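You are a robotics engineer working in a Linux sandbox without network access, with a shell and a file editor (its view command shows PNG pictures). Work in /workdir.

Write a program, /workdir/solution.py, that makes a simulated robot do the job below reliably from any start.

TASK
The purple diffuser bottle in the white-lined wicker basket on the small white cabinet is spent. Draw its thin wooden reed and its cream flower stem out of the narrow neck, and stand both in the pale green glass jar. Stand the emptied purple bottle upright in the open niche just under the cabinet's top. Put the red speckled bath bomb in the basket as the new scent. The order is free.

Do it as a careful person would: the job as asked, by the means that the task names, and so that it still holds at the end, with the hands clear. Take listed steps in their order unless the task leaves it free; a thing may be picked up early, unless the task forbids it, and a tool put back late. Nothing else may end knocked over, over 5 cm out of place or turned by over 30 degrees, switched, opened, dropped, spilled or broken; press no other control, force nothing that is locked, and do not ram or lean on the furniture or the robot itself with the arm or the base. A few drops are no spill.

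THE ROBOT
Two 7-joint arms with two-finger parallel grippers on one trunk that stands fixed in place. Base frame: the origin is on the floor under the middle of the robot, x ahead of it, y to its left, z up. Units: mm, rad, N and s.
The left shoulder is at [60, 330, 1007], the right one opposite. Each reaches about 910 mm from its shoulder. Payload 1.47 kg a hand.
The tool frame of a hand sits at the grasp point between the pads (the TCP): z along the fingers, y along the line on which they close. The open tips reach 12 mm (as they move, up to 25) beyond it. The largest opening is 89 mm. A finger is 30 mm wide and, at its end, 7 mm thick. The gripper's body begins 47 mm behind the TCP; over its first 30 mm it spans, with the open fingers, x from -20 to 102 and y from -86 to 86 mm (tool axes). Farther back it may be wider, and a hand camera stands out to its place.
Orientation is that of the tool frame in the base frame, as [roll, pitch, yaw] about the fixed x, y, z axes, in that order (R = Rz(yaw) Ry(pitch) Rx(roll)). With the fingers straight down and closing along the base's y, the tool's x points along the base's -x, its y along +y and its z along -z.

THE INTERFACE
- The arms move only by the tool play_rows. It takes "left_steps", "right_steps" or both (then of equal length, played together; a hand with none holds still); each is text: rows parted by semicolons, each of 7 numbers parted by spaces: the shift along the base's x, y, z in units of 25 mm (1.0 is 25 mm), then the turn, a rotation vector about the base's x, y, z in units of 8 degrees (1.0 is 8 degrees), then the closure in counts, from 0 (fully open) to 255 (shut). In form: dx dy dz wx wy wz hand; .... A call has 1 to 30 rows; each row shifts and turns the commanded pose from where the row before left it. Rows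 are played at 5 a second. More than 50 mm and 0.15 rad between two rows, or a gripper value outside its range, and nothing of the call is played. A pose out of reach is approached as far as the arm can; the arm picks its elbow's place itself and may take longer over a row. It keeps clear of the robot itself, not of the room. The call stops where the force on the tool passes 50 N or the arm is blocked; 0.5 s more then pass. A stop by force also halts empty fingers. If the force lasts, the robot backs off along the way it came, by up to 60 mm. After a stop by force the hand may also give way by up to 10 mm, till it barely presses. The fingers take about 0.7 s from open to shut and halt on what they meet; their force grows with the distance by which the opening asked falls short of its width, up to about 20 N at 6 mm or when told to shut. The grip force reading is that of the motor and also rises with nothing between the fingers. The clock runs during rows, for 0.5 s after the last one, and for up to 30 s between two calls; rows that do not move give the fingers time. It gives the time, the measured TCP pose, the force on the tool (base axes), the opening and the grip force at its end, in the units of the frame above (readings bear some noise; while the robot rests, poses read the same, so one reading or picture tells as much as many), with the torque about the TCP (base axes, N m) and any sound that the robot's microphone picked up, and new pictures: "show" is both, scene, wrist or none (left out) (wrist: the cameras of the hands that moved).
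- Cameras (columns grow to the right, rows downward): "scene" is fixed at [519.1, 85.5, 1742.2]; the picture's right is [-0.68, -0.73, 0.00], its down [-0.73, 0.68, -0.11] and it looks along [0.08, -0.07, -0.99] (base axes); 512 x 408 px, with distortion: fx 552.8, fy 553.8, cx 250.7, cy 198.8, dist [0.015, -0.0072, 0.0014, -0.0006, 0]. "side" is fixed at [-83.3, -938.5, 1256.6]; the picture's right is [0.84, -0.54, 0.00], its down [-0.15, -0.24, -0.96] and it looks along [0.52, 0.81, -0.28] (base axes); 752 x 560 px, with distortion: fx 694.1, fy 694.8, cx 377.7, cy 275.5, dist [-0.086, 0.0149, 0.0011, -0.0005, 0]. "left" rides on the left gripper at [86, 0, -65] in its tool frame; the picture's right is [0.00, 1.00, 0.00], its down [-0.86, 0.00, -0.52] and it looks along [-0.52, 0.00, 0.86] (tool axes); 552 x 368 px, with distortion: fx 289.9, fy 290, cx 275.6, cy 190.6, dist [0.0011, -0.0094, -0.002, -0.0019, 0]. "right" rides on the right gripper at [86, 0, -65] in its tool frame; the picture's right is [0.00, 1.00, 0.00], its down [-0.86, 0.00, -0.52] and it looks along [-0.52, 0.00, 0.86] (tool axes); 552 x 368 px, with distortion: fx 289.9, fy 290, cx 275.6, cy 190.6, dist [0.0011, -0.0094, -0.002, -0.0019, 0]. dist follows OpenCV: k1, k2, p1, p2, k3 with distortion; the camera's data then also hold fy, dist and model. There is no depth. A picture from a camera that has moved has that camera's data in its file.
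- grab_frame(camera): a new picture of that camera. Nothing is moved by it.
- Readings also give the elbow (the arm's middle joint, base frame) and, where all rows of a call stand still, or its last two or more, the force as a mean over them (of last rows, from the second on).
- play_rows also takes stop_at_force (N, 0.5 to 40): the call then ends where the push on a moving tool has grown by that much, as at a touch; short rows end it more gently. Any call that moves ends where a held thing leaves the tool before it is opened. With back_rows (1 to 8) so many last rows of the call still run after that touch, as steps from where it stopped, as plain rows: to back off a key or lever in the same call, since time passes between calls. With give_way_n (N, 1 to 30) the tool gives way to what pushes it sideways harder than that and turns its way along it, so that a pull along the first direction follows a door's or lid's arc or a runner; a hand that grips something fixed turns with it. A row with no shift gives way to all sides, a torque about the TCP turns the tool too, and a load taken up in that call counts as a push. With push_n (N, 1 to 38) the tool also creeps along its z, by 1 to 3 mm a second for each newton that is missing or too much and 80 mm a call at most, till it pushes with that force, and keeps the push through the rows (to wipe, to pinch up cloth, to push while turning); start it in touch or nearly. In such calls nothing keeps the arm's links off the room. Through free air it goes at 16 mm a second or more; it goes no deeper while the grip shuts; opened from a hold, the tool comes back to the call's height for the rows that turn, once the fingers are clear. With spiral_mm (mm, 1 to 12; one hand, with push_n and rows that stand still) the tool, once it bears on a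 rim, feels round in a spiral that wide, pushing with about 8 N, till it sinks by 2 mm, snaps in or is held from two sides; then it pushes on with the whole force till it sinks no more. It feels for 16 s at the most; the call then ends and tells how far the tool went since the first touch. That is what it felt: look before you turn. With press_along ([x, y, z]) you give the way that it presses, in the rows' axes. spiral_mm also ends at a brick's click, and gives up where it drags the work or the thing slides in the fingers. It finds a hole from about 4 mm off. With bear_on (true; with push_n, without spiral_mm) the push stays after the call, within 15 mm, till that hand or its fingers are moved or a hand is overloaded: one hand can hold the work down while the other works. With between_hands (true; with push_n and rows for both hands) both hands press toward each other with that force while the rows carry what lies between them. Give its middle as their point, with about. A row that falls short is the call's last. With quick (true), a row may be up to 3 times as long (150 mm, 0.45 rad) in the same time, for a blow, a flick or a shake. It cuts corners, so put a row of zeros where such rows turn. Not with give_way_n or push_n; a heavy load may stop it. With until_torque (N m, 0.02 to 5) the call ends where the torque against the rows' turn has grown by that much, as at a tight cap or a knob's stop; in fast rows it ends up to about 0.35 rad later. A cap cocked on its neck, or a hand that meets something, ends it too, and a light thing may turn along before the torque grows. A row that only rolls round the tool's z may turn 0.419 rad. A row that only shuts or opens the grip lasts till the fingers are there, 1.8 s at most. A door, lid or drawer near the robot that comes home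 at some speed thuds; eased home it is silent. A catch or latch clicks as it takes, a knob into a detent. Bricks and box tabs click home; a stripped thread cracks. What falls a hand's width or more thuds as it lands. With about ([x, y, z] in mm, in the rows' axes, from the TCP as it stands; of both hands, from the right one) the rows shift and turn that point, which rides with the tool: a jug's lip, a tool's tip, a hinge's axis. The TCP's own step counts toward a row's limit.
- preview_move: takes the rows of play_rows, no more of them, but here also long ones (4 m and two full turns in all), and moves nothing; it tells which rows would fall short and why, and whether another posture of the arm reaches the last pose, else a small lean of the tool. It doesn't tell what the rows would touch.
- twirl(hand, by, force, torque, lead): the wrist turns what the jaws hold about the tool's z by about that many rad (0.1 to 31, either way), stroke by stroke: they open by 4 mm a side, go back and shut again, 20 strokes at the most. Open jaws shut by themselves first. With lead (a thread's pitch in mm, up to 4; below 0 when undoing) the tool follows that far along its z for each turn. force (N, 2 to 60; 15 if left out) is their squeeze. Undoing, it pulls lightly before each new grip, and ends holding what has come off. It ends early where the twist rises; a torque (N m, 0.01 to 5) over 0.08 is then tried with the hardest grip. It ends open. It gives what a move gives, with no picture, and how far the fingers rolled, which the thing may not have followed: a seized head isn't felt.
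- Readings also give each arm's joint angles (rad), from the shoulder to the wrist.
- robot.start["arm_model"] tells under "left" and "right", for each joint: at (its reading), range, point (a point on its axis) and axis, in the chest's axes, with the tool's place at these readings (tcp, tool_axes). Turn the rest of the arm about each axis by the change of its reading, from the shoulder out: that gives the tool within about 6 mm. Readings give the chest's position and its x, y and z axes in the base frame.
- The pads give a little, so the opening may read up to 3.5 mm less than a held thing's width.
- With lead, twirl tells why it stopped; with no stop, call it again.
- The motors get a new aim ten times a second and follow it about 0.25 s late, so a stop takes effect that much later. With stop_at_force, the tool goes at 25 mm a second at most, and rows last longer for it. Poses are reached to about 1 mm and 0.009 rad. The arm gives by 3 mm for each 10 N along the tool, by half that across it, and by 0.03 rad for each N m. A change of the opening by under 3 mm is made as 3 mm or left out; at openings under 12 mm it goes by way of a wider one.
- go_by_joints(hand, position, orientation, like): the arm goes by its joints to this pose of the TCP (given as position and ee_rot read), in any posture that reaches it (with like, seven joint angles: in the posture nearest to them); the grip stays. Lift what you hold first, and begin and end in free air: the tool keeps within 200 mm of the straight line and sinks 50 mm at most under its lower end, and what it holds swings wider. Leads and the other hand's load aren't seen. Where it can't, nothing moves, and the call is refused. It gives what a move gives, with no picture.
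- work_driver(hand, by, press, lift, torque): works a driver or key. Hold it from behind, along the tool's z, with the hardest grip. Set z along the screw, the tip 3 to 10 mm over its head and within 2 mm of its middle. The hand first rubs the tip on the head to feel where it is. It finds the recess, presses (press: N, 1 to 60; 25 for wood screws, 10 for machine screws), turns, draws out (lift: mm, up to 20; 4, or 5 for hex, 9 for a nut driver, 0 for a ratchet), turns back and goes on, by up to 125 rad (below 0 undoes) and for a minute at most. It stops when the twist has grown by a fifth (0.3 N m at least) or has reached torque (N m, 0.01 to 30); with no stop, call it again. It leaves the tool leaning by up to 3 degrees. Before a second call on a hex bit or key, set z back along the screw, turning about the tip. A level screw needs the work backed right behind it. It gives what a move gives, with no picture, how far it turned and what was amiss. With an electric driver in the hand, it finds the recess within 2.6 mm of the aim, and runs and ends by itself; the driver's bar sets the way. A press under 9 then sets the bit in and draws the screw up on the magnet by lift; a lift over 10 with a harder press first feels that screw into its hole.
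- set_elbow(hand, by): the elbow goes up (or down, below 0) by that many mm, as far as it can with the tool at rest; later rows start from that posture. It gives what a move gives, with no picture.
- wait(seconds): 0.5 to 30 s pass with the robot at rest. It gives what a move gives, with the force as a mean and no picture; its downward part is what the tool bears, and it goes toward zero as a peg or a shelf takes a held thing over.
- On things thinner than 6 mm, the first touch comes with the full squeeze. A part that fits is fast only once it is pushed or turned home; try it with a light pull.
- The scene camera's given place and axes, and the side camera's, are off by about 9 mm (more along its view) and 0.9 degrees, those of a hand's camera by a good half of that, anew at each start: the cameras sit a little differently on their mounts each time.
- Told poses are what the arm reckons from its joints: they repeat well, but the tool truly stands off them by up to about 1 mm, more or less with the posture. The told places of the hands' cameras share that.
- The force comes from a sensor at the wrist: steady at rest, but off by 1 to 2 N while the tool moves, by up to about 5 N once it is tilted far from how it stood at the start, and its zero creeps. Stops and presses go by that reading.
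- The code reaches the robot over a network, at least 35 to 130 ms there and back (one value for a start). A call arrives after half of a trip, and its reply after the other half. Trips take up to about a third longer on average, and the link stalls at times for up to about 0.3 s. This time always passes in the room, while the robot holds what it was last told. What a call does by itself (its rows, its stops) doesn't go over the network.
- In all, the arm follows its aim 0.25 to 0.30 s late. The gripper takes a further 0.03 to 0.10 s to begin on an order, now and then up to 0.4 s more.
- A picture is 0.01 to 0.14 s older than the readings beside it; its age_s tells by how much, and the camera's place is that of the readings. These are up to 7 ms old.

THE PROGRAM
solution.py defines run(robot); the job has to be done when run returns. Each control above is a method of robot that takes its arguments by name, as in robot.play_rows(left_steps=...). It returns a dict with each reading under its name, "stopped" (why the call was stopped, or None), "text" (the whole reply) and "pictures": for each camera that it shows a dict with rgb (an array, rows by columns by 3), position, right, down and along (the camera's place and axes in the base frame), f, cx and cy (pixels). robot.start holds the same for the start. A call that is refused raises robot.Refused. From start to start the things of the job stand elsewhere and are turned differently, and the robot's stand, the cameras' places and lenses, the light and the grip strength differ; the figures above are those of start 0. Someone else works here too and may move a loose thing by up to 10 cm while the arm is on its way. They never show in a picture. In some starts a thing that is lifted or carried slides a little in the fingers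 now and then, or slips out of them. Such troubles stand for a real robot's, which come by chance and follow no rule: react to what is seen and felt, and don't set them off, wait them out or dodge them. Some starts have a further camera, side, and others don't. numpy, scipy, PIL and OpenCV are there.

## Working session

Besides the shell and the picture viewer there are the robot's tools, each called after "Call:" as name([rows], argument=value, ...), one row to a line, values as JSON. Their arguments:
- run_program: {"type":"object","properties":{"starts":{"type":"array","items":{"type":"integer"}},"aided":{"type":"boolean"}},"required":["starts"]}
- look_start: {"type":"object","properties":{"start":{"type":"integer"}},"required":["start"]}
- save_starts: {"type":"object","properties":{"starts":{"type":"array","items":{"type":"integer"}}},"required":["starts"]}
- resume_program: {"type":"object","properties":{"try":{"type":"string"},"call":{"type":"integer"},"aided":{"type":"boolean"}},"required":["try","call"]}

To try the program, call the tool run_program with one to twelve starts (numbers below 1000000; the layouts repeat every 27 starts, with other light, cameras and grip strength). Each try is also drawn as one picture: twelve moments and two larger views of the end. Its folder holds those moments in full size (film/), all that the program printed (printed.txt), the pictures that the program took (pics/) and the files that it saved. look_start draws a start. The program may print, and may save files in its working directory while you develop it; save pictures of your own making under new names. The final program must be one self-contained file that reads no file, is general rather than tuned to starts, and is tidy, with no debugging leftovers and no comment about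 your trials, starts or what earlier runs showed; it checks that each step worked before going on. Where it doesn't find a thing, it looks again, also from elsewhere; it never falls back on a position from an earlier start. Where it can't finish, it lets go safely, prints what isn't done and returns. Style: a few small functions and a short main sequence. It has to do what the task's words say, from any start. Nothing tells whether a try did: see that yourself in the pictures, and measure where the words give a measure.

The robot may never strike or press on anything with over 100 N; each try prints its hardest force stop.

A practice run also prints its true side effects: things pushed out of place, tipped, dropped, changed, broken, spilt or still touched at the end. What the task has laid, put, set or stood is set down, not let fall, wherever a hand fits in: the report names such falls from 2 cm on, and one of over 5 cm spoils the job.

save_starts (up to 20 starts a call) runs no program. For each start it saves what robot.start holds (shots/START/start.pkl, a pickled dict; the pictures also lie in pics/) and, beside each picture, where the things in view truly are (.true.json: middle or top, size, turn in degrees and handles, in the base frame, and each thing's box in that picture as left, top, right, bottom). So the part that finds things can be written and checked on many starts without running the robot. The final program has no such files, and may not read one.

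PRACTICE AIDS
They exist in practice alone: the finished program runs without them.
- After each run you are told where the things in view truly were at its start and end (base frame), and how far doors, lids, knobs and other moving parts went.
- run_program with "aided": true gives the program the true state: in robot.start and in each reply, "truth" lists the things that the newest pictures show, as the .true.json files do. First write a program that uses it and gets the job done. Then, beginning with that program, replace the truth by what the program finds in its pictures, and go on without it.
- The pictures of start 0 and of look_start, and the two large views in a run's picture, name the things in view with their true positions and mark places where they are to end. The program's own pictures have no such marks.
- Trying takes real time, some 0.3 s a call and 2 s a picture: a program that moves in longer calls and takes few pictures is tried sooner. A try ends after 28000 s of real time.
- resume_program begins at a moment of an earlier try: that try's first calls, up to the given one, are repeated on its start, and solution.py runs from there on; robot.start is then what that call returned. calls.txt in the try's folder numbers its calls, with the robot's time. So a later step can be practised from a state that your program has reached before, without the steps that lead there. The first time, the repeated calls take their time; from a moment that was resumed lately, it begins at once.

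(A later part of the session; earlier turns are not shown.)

```bash
cd /workdir; cat runs/009_start50/trace.txt | cut -c1-260; echo; cat runs/009_start50/printed.txt | tail -20
```

```text
t0 -- unfold
t2    TEXT unfold right joints allow a turn about the tool's z of: [6.283, -1.571]
t6    correction [-4.  4.  7.]
t12    correction [-3. -4.  2.]
t12 -- survey
t12    #3 body jar [ 2 -3  0] 0.90
t12    #3 body bomb [ 1 -2  1] 0.82
t12    #3 body bottle [ 1 -3  0] 0.61
t12    cabinet [790.  41.  -1.] [ 0. -4. -1.] 0.62
t12    basket [ 1. -4.  4.] 1.05
t12    tin [ 4 -7  0] 0.33 yaw -13
t12    #3 stem reed bottle [ 2 -4  0] 0.51 az -15
t12    #3 stem flower bottle [ 5 -3  0] 0.53 az -118
t12 -- fetch_flower
t28    TEXT fetch_flower left joints allow a turn about the tool's z of: [3.84, -4.189]
t34    #5 body bottle [ 2 -2  0] 0.53
t34    #5 stem flower bottle [ 5 -4  0] 0.54 az -103
t34 !! TROUBLE fetch_flower the flower is not where it was
t34 the flower is not where it was
t34 -- back_off
t40 -- survey
t42    TEXT survey left joints allow a turn about the tool's z of: [3.84, -4.189]
t42    #7 body jar [ 3 -2  0] 0.91
t42    #7 body bomb [ 1 -2  1] 0.83
t42    #7 body bottle [ 2 -3  0] 0.60
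t42    basket [ 1. -5.  3.] 1.08
t42    tin [ 4 -6  0] 0.35 yaw -12
t42    #7 stem reed bottle [ 1 -5  0] 0.61 az -5
t42    #7 stem flower bottle [ 5 -3  0] 0.57 az -102
t42 -- fetch_flower
t58    TEXT fetch_flower left joints allow a turn about the tool's z of: [3.84, -4.189]
t62    #9 body bottle [ 2 -3  0] 0.51
t62    #9 stem flower bottle [ 5 -4  0] 0.59 az -149
t62 !! TROUBLE fetch_flower the flower is not where it was
t62 the flower is not where it was
t62 -- back_off
t67 -- survey
t68    TEXT survey left joints allow a turn about the tool's z of: [3.84, -4.189]
t68    #11 body jar [ 3 -2  0] 0.91
t68    #11 body bomb [ 1 -1  1] 0.82
t68    #11 body bottle [ 2 -3  0] 0.60
t68    basket [ 1. -5.  3.] 1.08
t68    tin [ 4 -6  0] 0.34 yaw -12
t68    #11 stem reed bottle [ 1 -5  0] 0.62 az -11
t68    #11 stem flower bottle [ 5 -4  0] 0.58 az -112
t68 -- fetch_flower
t84    TEXT fetch_flower left joints allow a turn about the tool's z of: [3.84, -4.189]
t88    #13 body bottle [ 2 -4  0] 0.51
t88    #13 stem flower bottle [ 5 -4  0] 0.57 az -89
t88 !! TROUBLE fetch_flower the flower is not where it was
t88 the flower is not where it was
t88 -- back_off
t92 -- survey
t93    TEXT survey left joints allow a turn about the tool's z of: [3.84, -4.189]
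t93    #15 body jar [ 3 -2  0] 0.90
t93    #15 body bomb [ 1 -2  1] 0.83
t93    #15 body bottle [ 2 -3  0] 0.60
t93    basket [ 1. -5.  3.] 1.09
t93    tin [ 4 -6  0] 0.35 yaw -12
t93    #15 stem reed bottle [ 1 -5  0] 0.61 az -4
t93    #15 stem flower bottle [ 4 -3  0] 0.56 az -103
t93 -- fetch_flower
t108    TEXT fetch_flower left joints allow a turn about the tool's z of: [3.84, -4.189]
t111    #17 body bottle [ 2 -3  0] 0.52
t111    #17 stem flower bottle [ 5 -4  0] 0.57 az -97
t111 !! TROUBLE fetch_flower the flower is not where it was
t111 the flower is not where it was
t111 -- back_off
t116 -- survey
t117    TEXT survey left joints allow a turn about the tool's z of: [3.84, -4.189]
t117    #19 body jar [ 3 -2  0] 0.90
t117    #19 body bomb [ 1 -2  1] 0.82
t117    #19 body bottle [ 2 -3  0] 0.60
t117    basket [ 1. -5.  3.] 1.08
t117    tin [ 4 -6  0] 0.35 yaw -12
t117    #19 stem reed bottle [ 1 -5  0] 0.61 az -6
t117    #19 stem flower bottle [ 5 -3  0] 0.56 az -100
t117 -- fetch_reed
t132    TEXT fetch_reed left joints allow a turn about the tool's z of: [3.84, -4.189]
t136    #21 body bottle [ 1 -3  0] 0.48
t136    #21 stem reed bottle [ 1 -3  0] 0.54 az -30
t139    TEXT fetch_reed left joints allow a turn about the tool's z of: [3.665, -3.665]
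t145  m fetch_reed: flower [821. 109. 889.]->[822. 112. 889.] yaw -15.0 tilt 1
t145    TEXT fetch_reed left joints allow a turn about the tool's z of: [3.665, -3.665]
t147  m fetch_reed: flower [822. 112. 889.]->[821. 108. 887.] yaw -11.0 tilt 10
t147    TEXT fetch_reed left joints allow a turn about the tool's z of: [3.665, -3.665]
t147    take left reed w 43.5 [ 1 -3  0]
t147 !! TROUBLE fetch_reed the left hand missed the reed
t147 the left hand missed the reed
t147 -- back_off
t149    TEXT back_off left joints allow a turn about the tool's z of: [4.014, -4.014]
t152 -- survey
t153    TEXT survey left joints allow a turn about the tool's z of: [3.84, -4.189]
t153    #23 body jar [ 3 -2  0] 0.90
t153    #23 body bomb [ 1 -2  1] 0.82
t153    #23 body bottle [ 2 -2  0] 0.54
t153    basket [ 2. -4.  3.] 1.11
t153    tin [ 4 -6  0] 0.34 yaw -12
t153    #23 stem reed bottle [ 8 -1  0] 0.74 az -77
t153    #23 stem flower bottle [ 6 -5 -2] 0.39 az -112
t153 -- fetch_reed
t169    TEXT fetch_reed left joints allow a turn about the tool's z of: [3.84, -4.189]
t172    #25 body bottle [ 1 -1  0] 0.48
t172    #25 stem reed bottle [ 5 -1  0] 0.70 az -41
t175    TEXT fetch_reed left joints allow a turn about the tool's z of: [3.665, -3.665]
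t176    TEXT fetch_reed left joints allow a turn about the tool's z of: [3.665, -3.665]
t176    take left reed w 2.4 [ 5 -1  0]
t179  m fetch_reed: flower [821. 108. 887.]->[819. 111. 885.] yaw -5.0 tilt 15
t179    TEXT fetch_reed left joints allow a turn about the tool's z of: [3.491, -3.665]
t179 -- put_reed
t184    #26 body jar [ 2 -3  0] 0.97
t189    #27 body jar [ 2 -3  0] 0.97
t189    #27 held reed [ 3 -4  0] -> [ 1 -3 -1] tilt 2/ 1
t191    TEXT put_reed left joints allow a turn about the tool's z of: [3.665, -3.665]
t191    #28 body jar [ 2 -3  0] 0.97
t191    #28 held reed [ 1 -3 -2] -> [ 1 -3  0] tilt 0/ 0
t192    TEXT put_reed left joints allow a turn about the tool's z of: [3.665, -3.665]
t195    TEXT put_reed left joints allow a turn about the tool's z of: [3.665, -3.84]
t197    TEXT put_reed left joints allow a turn about the tool's z of: [5.411, -5.411]
t197    #29 body jar [ 1 -3  0] 0.90
t200    TEXT put_reed left joints allow a turn about the tool's z of: [5.236, -5.411]
t200    let go left reed foot [ 747. -109.  790.] [ 1 -2  2] F [-0.  0.  0.]
t201  m put_reed: reed [698. -80. 889.]->[695. -79. 883.] yaw 32.0 tilt 34
t201    TEXT put_reed left joints allow a turn about the tool's z of: [5.236, -5.411]
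t203    TEXT put_reed left joints allow a turn about the tool's z of: [5.236, -5.236]
t203 -- survey
t207    TEXT survey left joints allow a turn about the tool's z of: [3.84, -4.189]
t210    #31 body jar [ 3 -3  0] 0.86
t210    #31 body bomb [ 1 -2  1] 0.81
t210    #31 body bottle [ 2 -2  0] 0.58
t210    basket [ 1. -4.  3.] 1.09
t210    tin [ 4 -6  0] 0.35 yaw -12
t210    #31 stem reed jar [2 8 1] 0.81 az 155
t210    #31 stem flower bottle [ 6 -7 -1] 0.37 az -124
t210 -- fetch_bottle
t210 !! TROUBLE fetch_bottle the bottle is not empty
t210 the bottle is not empty
t210 -- back_off
t210 -- survey
t210    #33 body jar [ 3 -3  0] 0.86
t210    #33 body bomb [ 1 -2  1] 0.82
t210    #33 body bottle [ 2 -2  0] 0.59
t210    basket [ 2. -5.  3.] 1.09
t210    tin [ 4 -7  0] 0.35 yaw -12
t210    #33 stem reed jar [2 8 1] 0.81 az 156
t210    #33 stem flower bottle [ 7 -6 -1] 0.36 az -123
t210 -- fetch_bottle
t210 !! TROUBLE fetch_bottle the bottle is not empty
t210 the bottle is not empty
t210 -- back_off
t210 -- survey
t210    #35 body jar [ 3 -3  0] 0.86
t210    #35 body bomb [ 1 -2  1] 0.82
t210    #35 body bottle [ 2 -2  0] 0.59
t210    basket [ 2. -4.  3.] 1.09
t210    tin [ 4 -6  0] 0.35 yaw -13
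t210    #35 stem reed jar [2 7 0] 0.81 az 155
t210    #35 stem flower bottle [ 5 -5 -1] 0.37 az -117
t210 -- fetch_bottle
t210 !! TROUBLE fetch_bottle the bottle is not empty
t210 the bottle is not empty
t210 -- back_off
t210 -- survey
t210    #37 body jar [ 3 -3  0] 0.87
t210    #37 body bomb [ 1 -1  1] 0.82
t210    #37 body bottle [ 2 -2  0] 0.59
t210    basket [ 2. -5.  3.] 1.09
t210    tin [ 4 -6  0] 0.35 yaw -12
t210    #37 stem reed jar [2 8 1] 0.80 az 156
t210    #37 stem flower bottle [ 6 -6 -1] 0.36 az -123
t210 -- fetch_bottle
t210 !! TROUBLE fetch_bottle the bottle is not empty
t210 the bottle is not empty
t210 -- back_off
t210 -- survey
t210    #39 body jar [ 3 -3  0] 0.86
t210    #39 body bomb [ 1 -1  1] 0.82
t210    #39 body bottle [ 2 -2  0] 0.59
t210    basket [ 2. -5.  3.] 1.09
t210    tin [ 4 -6  0] 0.35 yaw -12
t210    #39 stem reed jar [1 8 1] 0.81 az 155
t210    #39 stem flower bottle [ 5 -5 -1] 0.37 az -117
t210 -- fetch_bomb
t223    TEXT fetch_bomb right joints allow a turn about the tool's z of: [4.189, -3.84]
t223    plan right 72 [ 5.  4. -1. -2.]
t232    #40 body bomb [2 1 1] 0.89
t235    TEXT fetch_bomb right joints allow a turn about the tool's z of: [3.84, -2.618]
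t236    TEXT fetch_bomb right joints allow a turn about the tool's z of: [3.84, -2.618]
t236    take right bomb w 58.8 [2 1 1]
t238    TEXT fetch_bomb right joints allow a turn about the tool's z of: [4.014, -2.793]
t238 -- put_bomb
t238    plan right 66 [-4. -4. -6. -7.]
t238    plan left 66 [-4. -4. -5. -5.]
t258  m put_bomb: flower [819. 111. 885.]->[844.  92. 885.] yaw -5.0 tilt 16
t258 !! put_bomb: bottle [825. 120. 841.]->[846. 104. 841.] yaw -18.0 tilt 0
t258 !! put_bomb: bomb slid [-2.  1.  4.]->[ -2.  12. -12.] at [757. 114. 892.] tilt 9
t258 !! put_bomb: basket [785. 160. 826.]->[809. 143. 826.] yaw -4.0 tilt None
t258 !! put_bomb: tin [775. 175. 829.]->[796. 163. 829.] yaw -13.0 tilt 0
t258 !! force put_bomb right [ 2. -1. 26.]
t258    TEXT put_bomb right joints allow a turn about the tool's z of: [4.014, -2.443]
t258 !! TROUBLE put_bomb the right hand did not arrive: it fell short
t258 the right hand did not arrive: it fell short
t258 -- back_off
t260  m back_off: flower [844.  92. 885.]->[823.  92. 905.] yaw 2.0 tilt 22
t260 !! back_off: bottle [846. 104. 841.]->[833. 104. 862.] yaw -19.0 tilt 11
t260 !! back_off: bomb slid [ -2.  12. -12.]->[-2.  2.  3.] at [732. 116. 897.] tilt 11
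t260 !! back_off: basket [809. 143. 826.]->[806. 143. 826.] yaw -4.0 tilt None
t260 !! back_off: tin [796. 163. 829.]->[786. 163. 841.] yaw -14.0 tilt 11
t260 !! back_off: basket [806. 143. 826.]->[799. 143. 841.] yaw -1.0 tilt 11
t260 !! force back_off right [ 0. -8. 18.]
t260    TEXT back_off right joints allow a turn about the tool's z of: [4.014, -2.793]
t260 !! TROUBLE back_off the right hand did not arrive: it fell short
t260 -- put_bomb
t260    plan right 66 [-5. -5. -5. -5.]
t260    plan left 66 [-2. -3. -4. -6.]
t272 !! put_bomb: basket [799. 143. 841.]->[806. 144. 826.] yaw -4.0 tilt None
t272 !! put_bomb: basket [806. 144. 826.]->[799. 144. 841.] yaw -1.0 tilt 11
t272    TEXT put_bomb left joints allow a turn about the tool's z of: [3.665, -4.363]
t274 !! put_bomb: basket [799. 144. 841.]->[806. 144. 826.] yaw -4.0 tilt None
t274 !! put_bomb: basket [806. 144. 826.]->[799. 144. 841.] yaw -1.0 tilt 11
t276 !! put_bomb: basket [799. 144. 841.]->[806. 144. 826.] yaw -4.0 tilt None
t276 !! put_bomb: basket [806. 144. 826.]->[799. 144. 841.] yaw -1.0 tilt 11
t278  m put_bomb: flower [823.  92. 905.]->[831. 102. 889.] yaw -107.0 tilt 11
t278 !! put_bomb: bottle [833. 104. 862.]->[827. 103. 841.] yaw -18.0 tilt 0
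t278 !! put_bomb: basket [799. 144. 841.]->[790. 143. 826.] yaw -5.0 tilt None
t278 !! put_bomb: tin [786. 163. 841.]->[775. 166. 829.] yaw -14.0 tilt 0
t279  m put_bomb: flower [831. 102. 889.]->[833.  98. 886.] yaw -52.0 tilt 15
t279 !! put_bomb: bomb slid [-2.  2.  3.]->[-2. -0.  5.] at [ 593.   51. 1080.] tilt 30
t280    #41 held bomb [0 1 2] -> [0 1 1] tilt 38/ 37
t284    TEXT put_bomb left joints allow a turn about the tool's z of: [5.236, -3.316]
t286    TEXT put_bomb left joints allow a turn about the tool's z of: [5.236, -3.316]
t286    take left bomb w 59.2 [-1  1  0]
t286    let go right bomb foot [ 470.    0. 1079.] [-1  1  0] F [-0.  1. -1.]
t287    TEXT put_bomb right joints allow a turn about the tool's z of: [4.887, -1.222]
t289    TEXT put_bomb right joints allow a turn about the tool's z of: [4.538, -3.316]
t298 !! put_bomb: bomb slid [-1.  3. 10.]->[-4.  2. 12.] at [780. 226. 913.] tilt 105
t300  m put_bomb: flower [833.  98. 886.]->[834. 110. 886.] yaw -50.0 tilt 15
t300 !! put_bomb: bottle [827. 103. 841.]->[828. 115. 841.] yaw -19.0 tilt 0
t300 !! put_bomb: tin [775. 166. 829.]->[775. 178. 829.] yaw -14.0 tilt 0
t300 !! put_bomb: basket [790. 143. 826.]->[790. 156. 826.] yaw -2.0 tilt 0
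t300    TEXT put_bomb left joints allow a turn about the tool's z of: [1.745, -4.887]
t302    TEXT put_bomb left joints allow a turn about the tool's z of: [1.745, -4.887]
t302    let go left bomb foot [807. 213. 828.] [-1 -3  3] F [ 0. -0. -0.]
t304 !! put_bomb: bomb [808. 216. 825.]->[807. 214. 816.] yaw -117.0 tilt 100
t304    TEXT put_bomb left joints allow a turn about the tool's z of: [1.745, -4.887]
t306    TEXT put_bomb left joints allow a turn about the tool's z of: [1.571, -5.061]
t306    #42 body bomb [-1  1  0] 0.52
t306 -- survey
t312    TEXT survey left joints allow a turn about the tool's z of: [3.84, -4.189]
t316    TEXT survey right joints allow a turn about the tool's z of: [4.189, -3.84]
t316    #44 body jar [ 3 -2  0] 0.87
t316    #44 body bottle [-1  0  0] 0.65
t316    basket [-0. -3. -2.] 1.08
t316    tin [42 13  0] 0.36 yaw -120
t316    #44 stem reed jar [2 8 0] 0.81 az 157
t316    #44 stem flower bottle [-7  2  3] 0.33 az -156
t316    #44 stem flower jar [-110 -235  -19] 0.16 az -109
t321    #46 body jar [ 3 -2  0] 0.87
t321    #46 body bottle [-3  1  0] 0.58
t321    basket [-0. -4. -1.] 0.94
t321    tin [ 3 -7  0] 0.34 yaw -15
t321    #46 stem reed jar [4 6 0] 0.56 az 158
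t321    #46 stem flower bottle [ 0  0 -1] 0.43 az -34
t321 -- fetch_flower
t324    TEXT fetch_flower left joints allow a turn about the tool's z of: [4.014, -4.014]
t328    #48 body bottle [-2  0  0] 0.50
t328    #48 stem flower bottle [-12   9   2] 0.39 az -38
t328 !! TROUBLE fetch_flower the flower is not where it was
t328 the flower is not where it was
t328 -- back_off
t333 -- survey
t334    TEXT survey left joints allow a turn about the tool's z of: [3.84, -4.189]
t334    #50 body jar [ 3 -2  0] 0.87
t334    #50 body bottle [-1  0  0] 0.65
t334    basket [-1. -3. -2.] 1.08
t334    tin [42 13  0] 0.36 yaw -120
t334    #50 stem reed jar [3 7 0] 0.80 az 158
t334    #50 stem flower bottle [-4  2  3] 0.32 az 163
t334    #50 stem flower jar [-121 -235  -22] 0.15 az -113
t339    #52 body jar [ 3 -2  0] 0.87
t339    #52 body bottle [-3  1  0] 0.58
t339    basket [-0. -3. -1.] 0.94
t339    tin [ 3 -7  0] 0.34 yaw -15
t339    #52 stem reed jar [4 7 0] 0.55 az 159
t339    #52 stem flower bottle [-5 -1  1] 0.37 az -32
t339 -- fetch_bottle
t339 !! TROUBLE fetch_bottle the bottle is not empty
t339 the bottle is not empty
t339 -- back_off
t344 -- survey
t344    #54 body jar [ 3 -2  0] 0.87
t344    #54 body bottle [-1 -1  0] 0.65
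t344    basket [-0. -3. -1.] 1.08
t344    tin [42 13  0] 0.36 yaw -120
t344    #54 stem reed jar [2 6 0] 0.81 az 157
t344    #54 stem flower bottle [-4  1  3] 0.32 az 154
t344    #54 stem flower jar [-103 -245  -24] 0.16 az -99
t348    #56 body jar [ 3 -2  0] 0.87
t348    #56 body bottle [-2  1  0] 0.58
t348    basket [-0. -4. -1.] 0.95
t348    tin [ 3 -8  0] 0.34 yaw -17
t348    #56 stem reed jar [ 4  5 -1] 0.55 az 157
t348    #56 stem flower bottle [-7 -3  1] 0.36 az -21
t348 Not done: the flower is not seen in the jar; the bottle is not seen in the niche
```

```bash
cd /workdir; cat dev/a_geom.py dev/b_rig.py
```

```text
"""Moves the reed and the flower to the jar, the bottle to the niche and the bath bomb to the basket."""
import cv2
import numpy as np
from scipy.spatial import cKDTree
from scipy.spatial.transform import Rotation as Rot

UP, UPRIGHT = np.array([0., 0., 1.]), np.eye(3)
RANDOM = np.random.default_rng(0)

SHOULDER = {'left': np.array([60., 330., 1007.]), 'right': np.array([60., -330., 1007.])}
FULL_OPEN, REACH, LINK_R = 88.8, 641., 58.

# Sizes of the furniture and of the things, in mm. A thing's pose is the middle of its foot (of the bomb: its middle)
# and its axes, with z along it.
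TOP_Z, NICHE_Z, CEILING_Z, BASKET_FLOOR_Z, RIM_Z, JAR_RIM_Z = 782., 560., 766., 787., 870., 857.
BOMB_R, HEAD_R, HEAD_MIDDLE = 29., 34., np.array([0., -5., 158.])
STEM_LENGTH = {'reed': 231., 'flower': 158.}
HELD_WIDTH = {'reed': (1.5, 6), 'flower': (4, 14), 'bottle': (22, 48), 'bomb': (52, 63)}
GOAL = {'flower': 'jar', 'reed': 'jar', 'bottle': 'niche', 'bomb': 'basket'}


class Trouble(Exception):
    """A step did not work."""


# ---------------------------------------------------------------- geometry

def unit(v):
    return v / np.linalg.norm(v, axis=-1, keepdims=True)


def turn(axis, degrees):
    return Rot.from_rotvec(np.radians(degrees)[..., None] * axis).as_matrix()


def aim(yaw, pitch, roll=0.):
    """Tool axes for fingers that head along yaw and dip by pitch; at roll 0 the camera is on top."""
    angles = np.stack(np.broadcast_arrays(yaw, pitch, roll), -1)
    return Rot.from_euler('ZYX', angles, degrees=True).as_matrix() @ [[0, 0, 1], [0, -1, 0], [1, 0, 0]]


def slant(azimuth, lean):
    """Unit vector that leans from the vertical toward an azimuth."""
    a, b = np.broadcast_arrays(np.radians(azimuth), np.radians(lean))
    return np.stack([np.cos(a) * np.sin(b), np.sin(a) * np.sin(b), np.cos(b)], -1)


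def bearing(v):
    return np.degrees(np.arctan2(v[1], v[0]))


def tilt_to(along):
    """The least turn that takes the vertical to a direction."""
    return Rot.align_vectors([along], [UP])[0].as_matrix()


def riding(points, p, axes):
    """Where points that ride with a pose are, for one pose or many."""
    return points @ np.swapaxes(axes, -1, -2) + p[..., None, :]


def level(point, z):
    return np.array([point[0], point[1], z])


def search(score, low, high, first=600, rounds=6):
    """Maximises a batch score over a box by random search that narrows round the best points."""
    low, high = np.array(low, float), np.array(high, float)
    x = RANDOM.uniform(low, high, (first, len(low)))
    s = score(x)
    for i in range(rounds):
        best = np.argsort(-s)[:16]
        near = np.repeat(x[best], 8, 0) + RANDOM.normal(size=(128, len(low))) * (high - low) * .1 * .6 ** i
        near = np.clip(near, low, high)
        x, s = np.vstack([x[best], near]), np.r_[s[best], score(near)]
    return x[s.argmax()], s.max()


# ---------------------------------------------------------------- clearance

def outside(q):
    return np.linalg.norm(np.maximum(q, 0), axis=-1) + np.minimum(q.max(-1), 0)


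def box(frame, low, high, rounding=0.):
    """Signed distance to a box given in a frame (x, y, yaw)."""
    axes, low, high = turn(UP, frame[2]), np.array(low), np.array(high)
    middle = level(frame, 0) + axes @ (low + high) / 2
    return lambda p: outside(abs((p - middle) @ axes) - (high - low) / 2 + rounding) - rounding


def rod(a, b, radius):
    def distance(p):
        d = p - (a + b) / 2
        s = d @ unit(b - a)
        across = np.sqrt(np.maximum((d * d).sum(-1) - s * s, 0))
        return outside(np.stack([abs(s) - np.linalg.norm(b - a) / 2, across - radius], -1))
    return distance


def ball(middle, radius):
    return lambda p: np.linalg.norm(p - middle, axis=-1) - radius


def hollow(outer, inner):
    return lambda p: np.maximum(outer(p), -inner(p))


# The robot's stand, and the space behind it.
TRUNK = [box([0, 0, 0], [-110, -450, 690], [110, 450, 745]), rod(0 * UP, 745 * UP, 80.), lambda p: p[..., 0] + 220,
         *[rod(level(shoulder, 745), level(shoulder, 890), 65.) for shoulder in SHOULDER.values()]]


def thing_shapes(name, p, axes):
    if name == 'bomb':
        return [ball(p, BOMB_R + 1)]
    length, radius = {'tin': (28, 43), 'jar': (75, 30), 'bottle': (108, 22), 'reed': (231, 2), 'flower': (158, 2)}[name]
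    head = [ball(p + axes @ HEAD_MIDDLE, HEAD_R)] if name == 'flower' else []
    return [rod(p, p + length * axes[:, 2], radius)] + head


def obstacles(world, *skip):
    """Signed distance functions of the room and of everything found in it, apart from the things named."""
    if world.basket is None:
        return [box([0, 0, 0], [250, -2000, 0], [2000, 2000, 900]), box([0, 0, 0], [500, -2000, 0], [2000, 2000, 1030]),
                box([0, 0, 0], [350, 470, 0], [2000, 2000, 1350]), lambda p: 690 - p[..., 0]]
    cabinet, basket = world.cabinet, world.basket
    shapes = {
        'room': [box(cabinet, [105, -2000, 0], [500, 2000, 2500]), box(cabinet, [-230, 470, 500], [200, 1000, 1350]),
                 box(cabinet, [-340, -900, 620], [200, -290, 810], 60), box(cabinet, [-60, -800, 800], [105, -340, 1030])],
        'cabinet': [hollow(box(cabinet, [-105, -194, 0], [105, 194, TOP_Z]),
                           box(cabinet, [-200, -175, NICHE_Z], [98, 175, CEILING_Z])),
                    box(cabinet, [-120, -185, 0], [-100, 185, NICHE_Z])],
        'basket': [hollow(box(basket, [-86, -101, TOP_Z], [86, 101, RIM_Z]),
                          box(basket, [-77, -92, BASKET_FLOOR_Z], [77, 92, 1000]))],
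        **{name: thing_shapes(name, *pose) for name, pose in world.poses.items()}}
    return [distance for name, parts in shapes.items() if name not in skip for distance in parts]


def skin(low, high, step):
    """Points on the faces of a box."""
    grid = np.meshgrid(*[np.linspace(a, b, int(np.ceil((b - a) / step)) + 1) for a, b in zip(low, high)])
    points = np.stack(grid, -1).reshape(-1, 3)
    return points[((points == low) | (points == high)).any(1)]


def hand_cloud(width):
    """Points on the gripper's outside, in tool axes, at an opening."""
    tip, knuckle_y, knuckle_z = (np.interp(width, [0, 36, 60, 89], v)
                                 for v in ([25, 25, 22, 13], [52, 69, 77, 87], [-42, -50, -57, -72]))
    y = width / 2
    links = [np.linspace([14 * s, y + 16, tip - 42], [7 * s, knuckle_y, knuckle_z], 6) for s in (-1, 1)]
    finger = np.vstack([skin([-15, y + 1, tip - 13], [15, y + 7, tip], 10), skin([-15, y + 1, tip - 44], [15, y + 14, tip - 13], 16), *links])
    body = skin([-26, -50, -165], [26, 50, -47], 15)
    body[:, 0] *= np.interp(body[:, 2], [-150, -47], [1.45, 1])
    camera = np.vstack([skin([72, -15, -100], [108, 15, -65], 18), np.linspace([78, 0, -93], [36, 0, -126], 5)])
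    return np.vstack([finger, finger * [1, -1, 1], body, camera,
                      skin([-62, -22, -127], [-35, 22, -85], 16), skin([-36, -36, -300], [36, 36, -190], 36)])


def rings(*profile):
    """Points on a turned body, from pairs of radius and height."""
    return np.vstack([radius * slant(np.arange(0, 360, 12), 90) + height * UP for radius, height in profile])


BODY = {'jar': rings((27, 4), (29, 74)), 'bottle': rings((17, 3), (21, 56), (17, 99), (17, 107)),
        'bomb': rings(*[(30.5 * np.cos(a), 30.5 * np.sin(a)) for a in np.radians(np.arange(-77, 78, 22))]),
        'reed': np.linspace(0 * UP, 231 * UP, 24),
        'flower': np.vstack([np.linspace(0 * UP, 124 * UP, 13), HEAD_MIDDLE + HEAD_R * slant(0, np.arange(0, 360, 20))])}


def gap(points, shapes):
    return np.min([distance(points).min(-1) for distance in shapes], 0)


def clearance(cloud, p, axes, shapes):
    """Least distance to the shapes from a cloud that rides with the tool, for each of many tool poses."""
    return gap(riding(cloud, p, axes), shapes)


def stretch(hand, p, axes):
    """How far the wrist has to be from the shoulder for each tool pose."""
    w = p - 247 * axes[..., 2] - SHOULDER[hand]
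    s = (w * axes[..., 2]).sum(-1)
    return np.hypot(s, np.sqrt(np.maximum((w * w).sum(-1) - s * s, 0)) - 76)


# ---------------------------------------------------------------- arms and hands

def trace(poses, step, angle):
    """The straight lines through some poses, cut into pieces of at most step mm and angle rad."""
    path = [poses[0]]
    for a, b in zip(poses, poses[1:]):
        twist = Rot.from_matrix(b[1] @ a[1].T).as_rotvec()
        n = max(1, int(np.ceil(max(np.linalg.norm(b[0] - a[0]) / step, np.linalg.norm(twist) / angle))))
        path += [(a[0] + t * (b[0] - a[0]), Rot.from_rotvec(t * twist).as_matrix() @ a[1]) for t in np.arange(1, n + 1) / n]
    return path


def shifted(pose, by):
    return pose[0] + by, pose[1]


def backed(pose, by):
    return pose[0] - by * pose[1][..., 2], pose[1]


def near(a, b, distance, angle):
    return len(trace([a, b], distance, angle)) == 2


class Arm:
    """Kinematics of one arm, for many postures at once."""

    def __init__(self, start, name):
        self.model = {key: np.array(value) for key, value in start['arm_model'][name].items()}
        self.chest = np.array(start['chest position'])
        self.low, self.high = self.model['range'].T
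        self.high[5] = min(self.high[5], 2.5)

    def chain(self, q):
        """The TCP, the tool's axes, the Jacobian, and points along the middle of the links."""
        m, axes, origin, points, lines = self.model, np.tile(np.eye(3), (len(q), 1, 1)), self.chest, [], []
        for point, line, angle in zip(m['point'], unit(m['axis']), (q - m['at']).T):
            points.append(axes @ point + origin)
            lines.append(axes @ line)
            axes = axes @ turn(line, np.degrees(angle))
            origin = points[-1] - axes @ point
        p = axes @ m['tcp'] + origin
        jacobian = np.stack([np.c_[np.cross(line, p - point) / 300, line] for point, line in zip(points, lines)], 2)
        bend = points[4] + lines[4] * ((points[3] - points[4]) * lines[4]).sum(1, keepdims=True)
        corners = [*points[1:4], bend, points[5]]
        links = [np.linspace(a, b, n, axis=1)[:, 1:] for a, b, n in zip(corners, corners[1:], (4, 2, 2, 6))]
        return p, axes @ m['tool_axes'].T, jacobian, np.concatenate(links, 1)

    def step(self, q, pose):
        """One step toward a pose with the least joint motion, as the robot takes it, and the distance that was left."""
        p, axes, jacobian, _ = self.chain(q)
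        error = np.c_[(pose[0] - p) / 300, Rot.from_matrix(pose[1] @ axes.swapaxes(1, 2)).as_rotvec()]
        move = jacobian.swapaxes(1, 2) @ np.linalg.solve(jacobian @ jacobian.swapaxes(1, 2) + 2e-4 * np.eye(6), error[..., None])
        move = move[..., 0] / np.maximum(abs(move).max(1) / .5, 1)
        return np.clip(q + move, self.low, self.high), 300 * np.linalg.norm(error, axis=1)

    def solve(self, q, pose, steps):
        for _ in range(steps):
            q, left = self.step(q, pose)
        return q, left

    def comfort(self, q, path, shapes):
        """How well the arm follows a path from each posture: 0 if it meets a joint's limit, a singularity or an
        obstacle, 1 if it stays well away from all of them."""
        worst = np.ones(len(q))
        for pose in path:
            q, left = self.solve(q, pose, 2)
            _, _, jacobian, links = self.chain(q)
            worst = np.min([worst, 2 - left / 4, np.minimum(q - self.low, self.high - q).min(1) / .3,
                            np.linalg.svd(jacobian, compute_uv=False)[:, -1] / .15, (gap(links, shapes) - LINK_R) / 50], 0)
        return worst

    def postures(self, now, path, shapes):
        """Unlike postures for the start of a path, the comfortable ones near the present posture first."""
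        seeds = np.vstack([now + RANDOM.normal(size=(300, 7)) * np.linspace(0, 1, 300)[:, None],
                           RANDOM.uniform(self.low, self.high, (900, 7))])
        q, left = self.solve(np.clip(seeds, self.low, self.high), path[0], 20)
        q = q[(left < 1) & (self.comfort(q, path[:1], shapes) > .25)]
        if not len(q):
            return q
        comfort = self.comfort(q, path, shapes)
        order = np.argsort(np.linalg.norm(q - now, axis=1) + 8 * np.maximum(.8 - comfort, 0))
        q = q[order[comfort[order] > .25]]
        return q[np.sort(np.unique((q / .7).round(), axis=0, return_index=True)[1])]

    def detours(self, now, end):
        """Routes between two postures: straight, and by way of postures with the tool higher or farther back."""
        yield np.array([now, end])
        q = np.linspace(now, end, 3)
        p, axes, _, _ = self.chain(q)
        for shift in ([0, 0, 60], [-60, 0, 0], [-70, 0, 70], [0, 0, 140], [-140, 0, 0], [-140, 0, 140]):
            vias = self.solve(q, (p + shift, axes), 6)[0]
            yield from (np.array([now, *vias[chosen], end]) for chosen in ([1], [0, 2], [0, 1, 2]))


def between(route, step):
    """The straight lines through some postures, cut into pieces in which no joint turns by more than step."""
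    pieces = [np.linspace(a, b, int(abs(b - a).max() / step) + 2)[1:] for a, b in zip(route, route[1:])]
    return np.vstack([route[0], *pieces])


class Hand:
    """One arm with its gripper and camera. A pose is a pair of the TCP and the tool's axes."""

    def __init__(self, robot, name):
        self.robot, self.name, self.reading = robot, name, robot.start
        self.arm, self.other = Arm(robot.start, name), None
        self.asked, self.correction = FULL_OPEN, np.zeros(3)
        self.thing, self.hold, self.way_out = None, None, []

    def call(self, control, **arguments):
        """Works one of the robot's controls, makes sure that the load is still there, and tells why it stopped, if it did."""
        try:
            self.reading = control(**arguments)
        except self.robot.Refused as refusal:
            raise Trouble(f'the {self.name} arm refused: {refusal}')
        if self.thing and self.width < 1.5:
            lost, self.thing = self.thing, None
            raise Trouble(f'the {lost} slipped out of the {self.name} hand')
        return self.reading['stopped']

    def read(self, what):
        return np.array(self.reading[f'{self.name}_{what}'])

    @property
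    def pose(self):
        return self.read('position'), Rot.from_euler('xyz', self.read('ee_rot')).as_matrix()

    @property
    def width(self):
        return float(self.read('grip_width'))

    def heading(self, point):
        return bearing(point - SHOULDER[self.name])

    def cloud(self):
        """Points on the gripper and on what it holds, in tool axes."""
        load = [riding(BODY[self.thing], *self.hold)] if self.thing else []
        return np.vstack([hand_cloud(max(self.width, self.asked)), *load])

    def shapes(self):
        """The gripper, its camera and the arm, as obstacles to the other arm."""
        p, axes = self.pose
        links = self.arm.chain(self.read('joint angles')[None])[3][0]
        return [rod(p - 20 * axes[:, 2], p - 290 * axes[:, 2], 60.), ball(p + axes @ [90, 0, -85], 30.),
                lambda x: np.linalg.norm(x[..., None, :] - links, axis=-1).min(-1) - LINK_R]

    def picture(self):
        """A picture from the hand's camera. An overexposed one is taken anew, twice at most."""
        pictures = []
        while len(pictures) < 3 and all((picture['rgb'].min(2) > 240).mean() > .1 for picture in pictures):
            pictures.append(self.robot.grab_frame(camera=self.name)['pictures'][self.name])
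        return min(pictures, key=lambda picture: picture['rgb'].mean())

    def look(self):
        return View(self.picture(), self.correction)

    def play(self, path, **options):
        """Plays a path as rows, and tells why it was stopped, if it was."""
        closure = round(255 * (1 - self.asked / FULL_OPEN))
        steps = [[*(b[0] - a[0]) / 25, *Rot.from_matrix(b[1] @ a[1].T).as_rotvec(degrees=True) / 8]
                 for a, b in zip(path, path[1:])]
        rows = [' '.join(f'{value:.4f}' for value in step) + f' {closure}' for step in steps]
        for i in range(0, len(rows), 30):
            if self.call(self.robot.play_rows, **{self.name + '_steps': ';'.join(rows[i:i + 30])}, **options):
                return self.reading['stopped']

    def move(self, *poses, step=30., angle=.12):
        """Goes through the poses in straight lines, and has to arrive."""
        stopped = self.play(trace([self.pose, *poses], step, angle))
        if stopped or not near(self.pose, poses[-1], 6, .05):
            raise Trouble(f'the {self.name} hand did not arrive: {stopped or "it fell short"}')

    def feel(self, *poses, force=5.):
        """Creeps through the poses and tells whether it touched something on the way."""
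        return bool(self.play(trace([self.pose, *poses], 4, .04), stop_at_force=force))

    def swing(self, posture, p, axes):
        if self.call(self.robot.go_by_joints, hand=self.name, position=p.tolist(), like=posture.tolist(),
                     orientation=Rot.from_matrix(axes).as_euler('xyz').tolist()):
            raise Trouble(f'the {self.name} arm was stopped: {self.reading["stopped"]}')

    def plan(self, path, shapes):
        """A route round the obstacles to a posture from which the arm can follow a path, or None."""
        shapes, now, cloud = shapes + self.other.shapes() + TRUNK, self.read('joint angles'), self.cloud()
        best, least = None, np.inf
        for end in self.arm.postures(now, trace(path, 25, .1), shapes)[:6]:
            for route in self.arm.detours(now, end):
                p, axes, _, links = self.arm.chain(between(route, .05))
                own = np.linalg.norm(riding(cloud[::20], p, axes)[:, :, None] - links[:, None, :7], axis=-1).min((1, 2))
                room = np.min([clearance(cloud, p, axes, shapes), gap(links, shapes) - LINK_R, own - LINK_R], 0)
                gone = np.cumsum(np.linalg.norm(np.diff(p, axis=0, prepend=p[:1]), axis=1))
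                wanted = np.minimum(room[0] + gone / 4, room[-1] + (gone[-1] - gone) / 4).clip(max=30) - 5
                lack = (wanted - room).max()
                if lack < least and room.min() > min(room[0], room[-1], 12) - 4:
                    best, least = route, lack
                if least <= 0:
                    return best
        return best

    def travel(self, goal, shapes, then=()):
        if then or not near(self.pose, goal, 5, .03):
            self.travel_to_any([[goal, *then]], shapes)

    def travel_to_any(self, paths, shapes):
        """Goes by the joints to the start of the first of some paths to which there is a way, and tells which."""
        for index, path in enumerate(paths):
            route = self.plan(path, shapes)
            if route is not None:
                postures = between(route, .6)[1:]
                for posture, pose in zip(postures, [*zip(*self.arm.chain(postures)[:2])][:-1] + path[:1]):
                    self.swing(posture, *pose)
                return index
        raise Trouble(f'the {self.name} arm finds no way')

    def grip(self, width):
        if width != self.asked:
            self.asked = width
            self.play([self.pose] * 2)

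    def take(self, name, pose):
        """Shuts the fingers on a thing that is at a pose."""
        opening = self.asked
        self.grip(0)
        if not HELD_WIDTH[name][0] < self.width < HELD_WIDTH[name][1]:
            self.grip(opening)
            raise Trouble(f'the {self.name} hand missed the {name}')
        p, axes = self.pose
        self.thing, self.hold = name, (axes.T @ (pose[0] - p), axes.T @ pose[1])

    def withdraw(self):
        """Leaves a tight place by the way noted for it."""
        poses, self.way_out = self.way_out, []
        if poses:
            self.move(*poses, step=15.)

    def let_go(self, width):
        self.thing = None
        self.grip(width)

    def held(self):
        """The pose of the held thing."""
        p, axes = self.pose
        return p + axes @ self.hold[0], axes @ self.hold[1]

    def carrying(self, place, axes):
        """The pose with these axes that has the held thing at a place."""
        return place - axes @ self.hold[0], axes

    def upright(self, yaw):
        """The axes with which the held thing stands upright and the fingers head along yaw."""
        axes = tilt_to(self.held()[1][:, 2]).T @ self.pose[1]
        return turn(UP, yaw - bearing(axes[:, 2])) @ axes
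```

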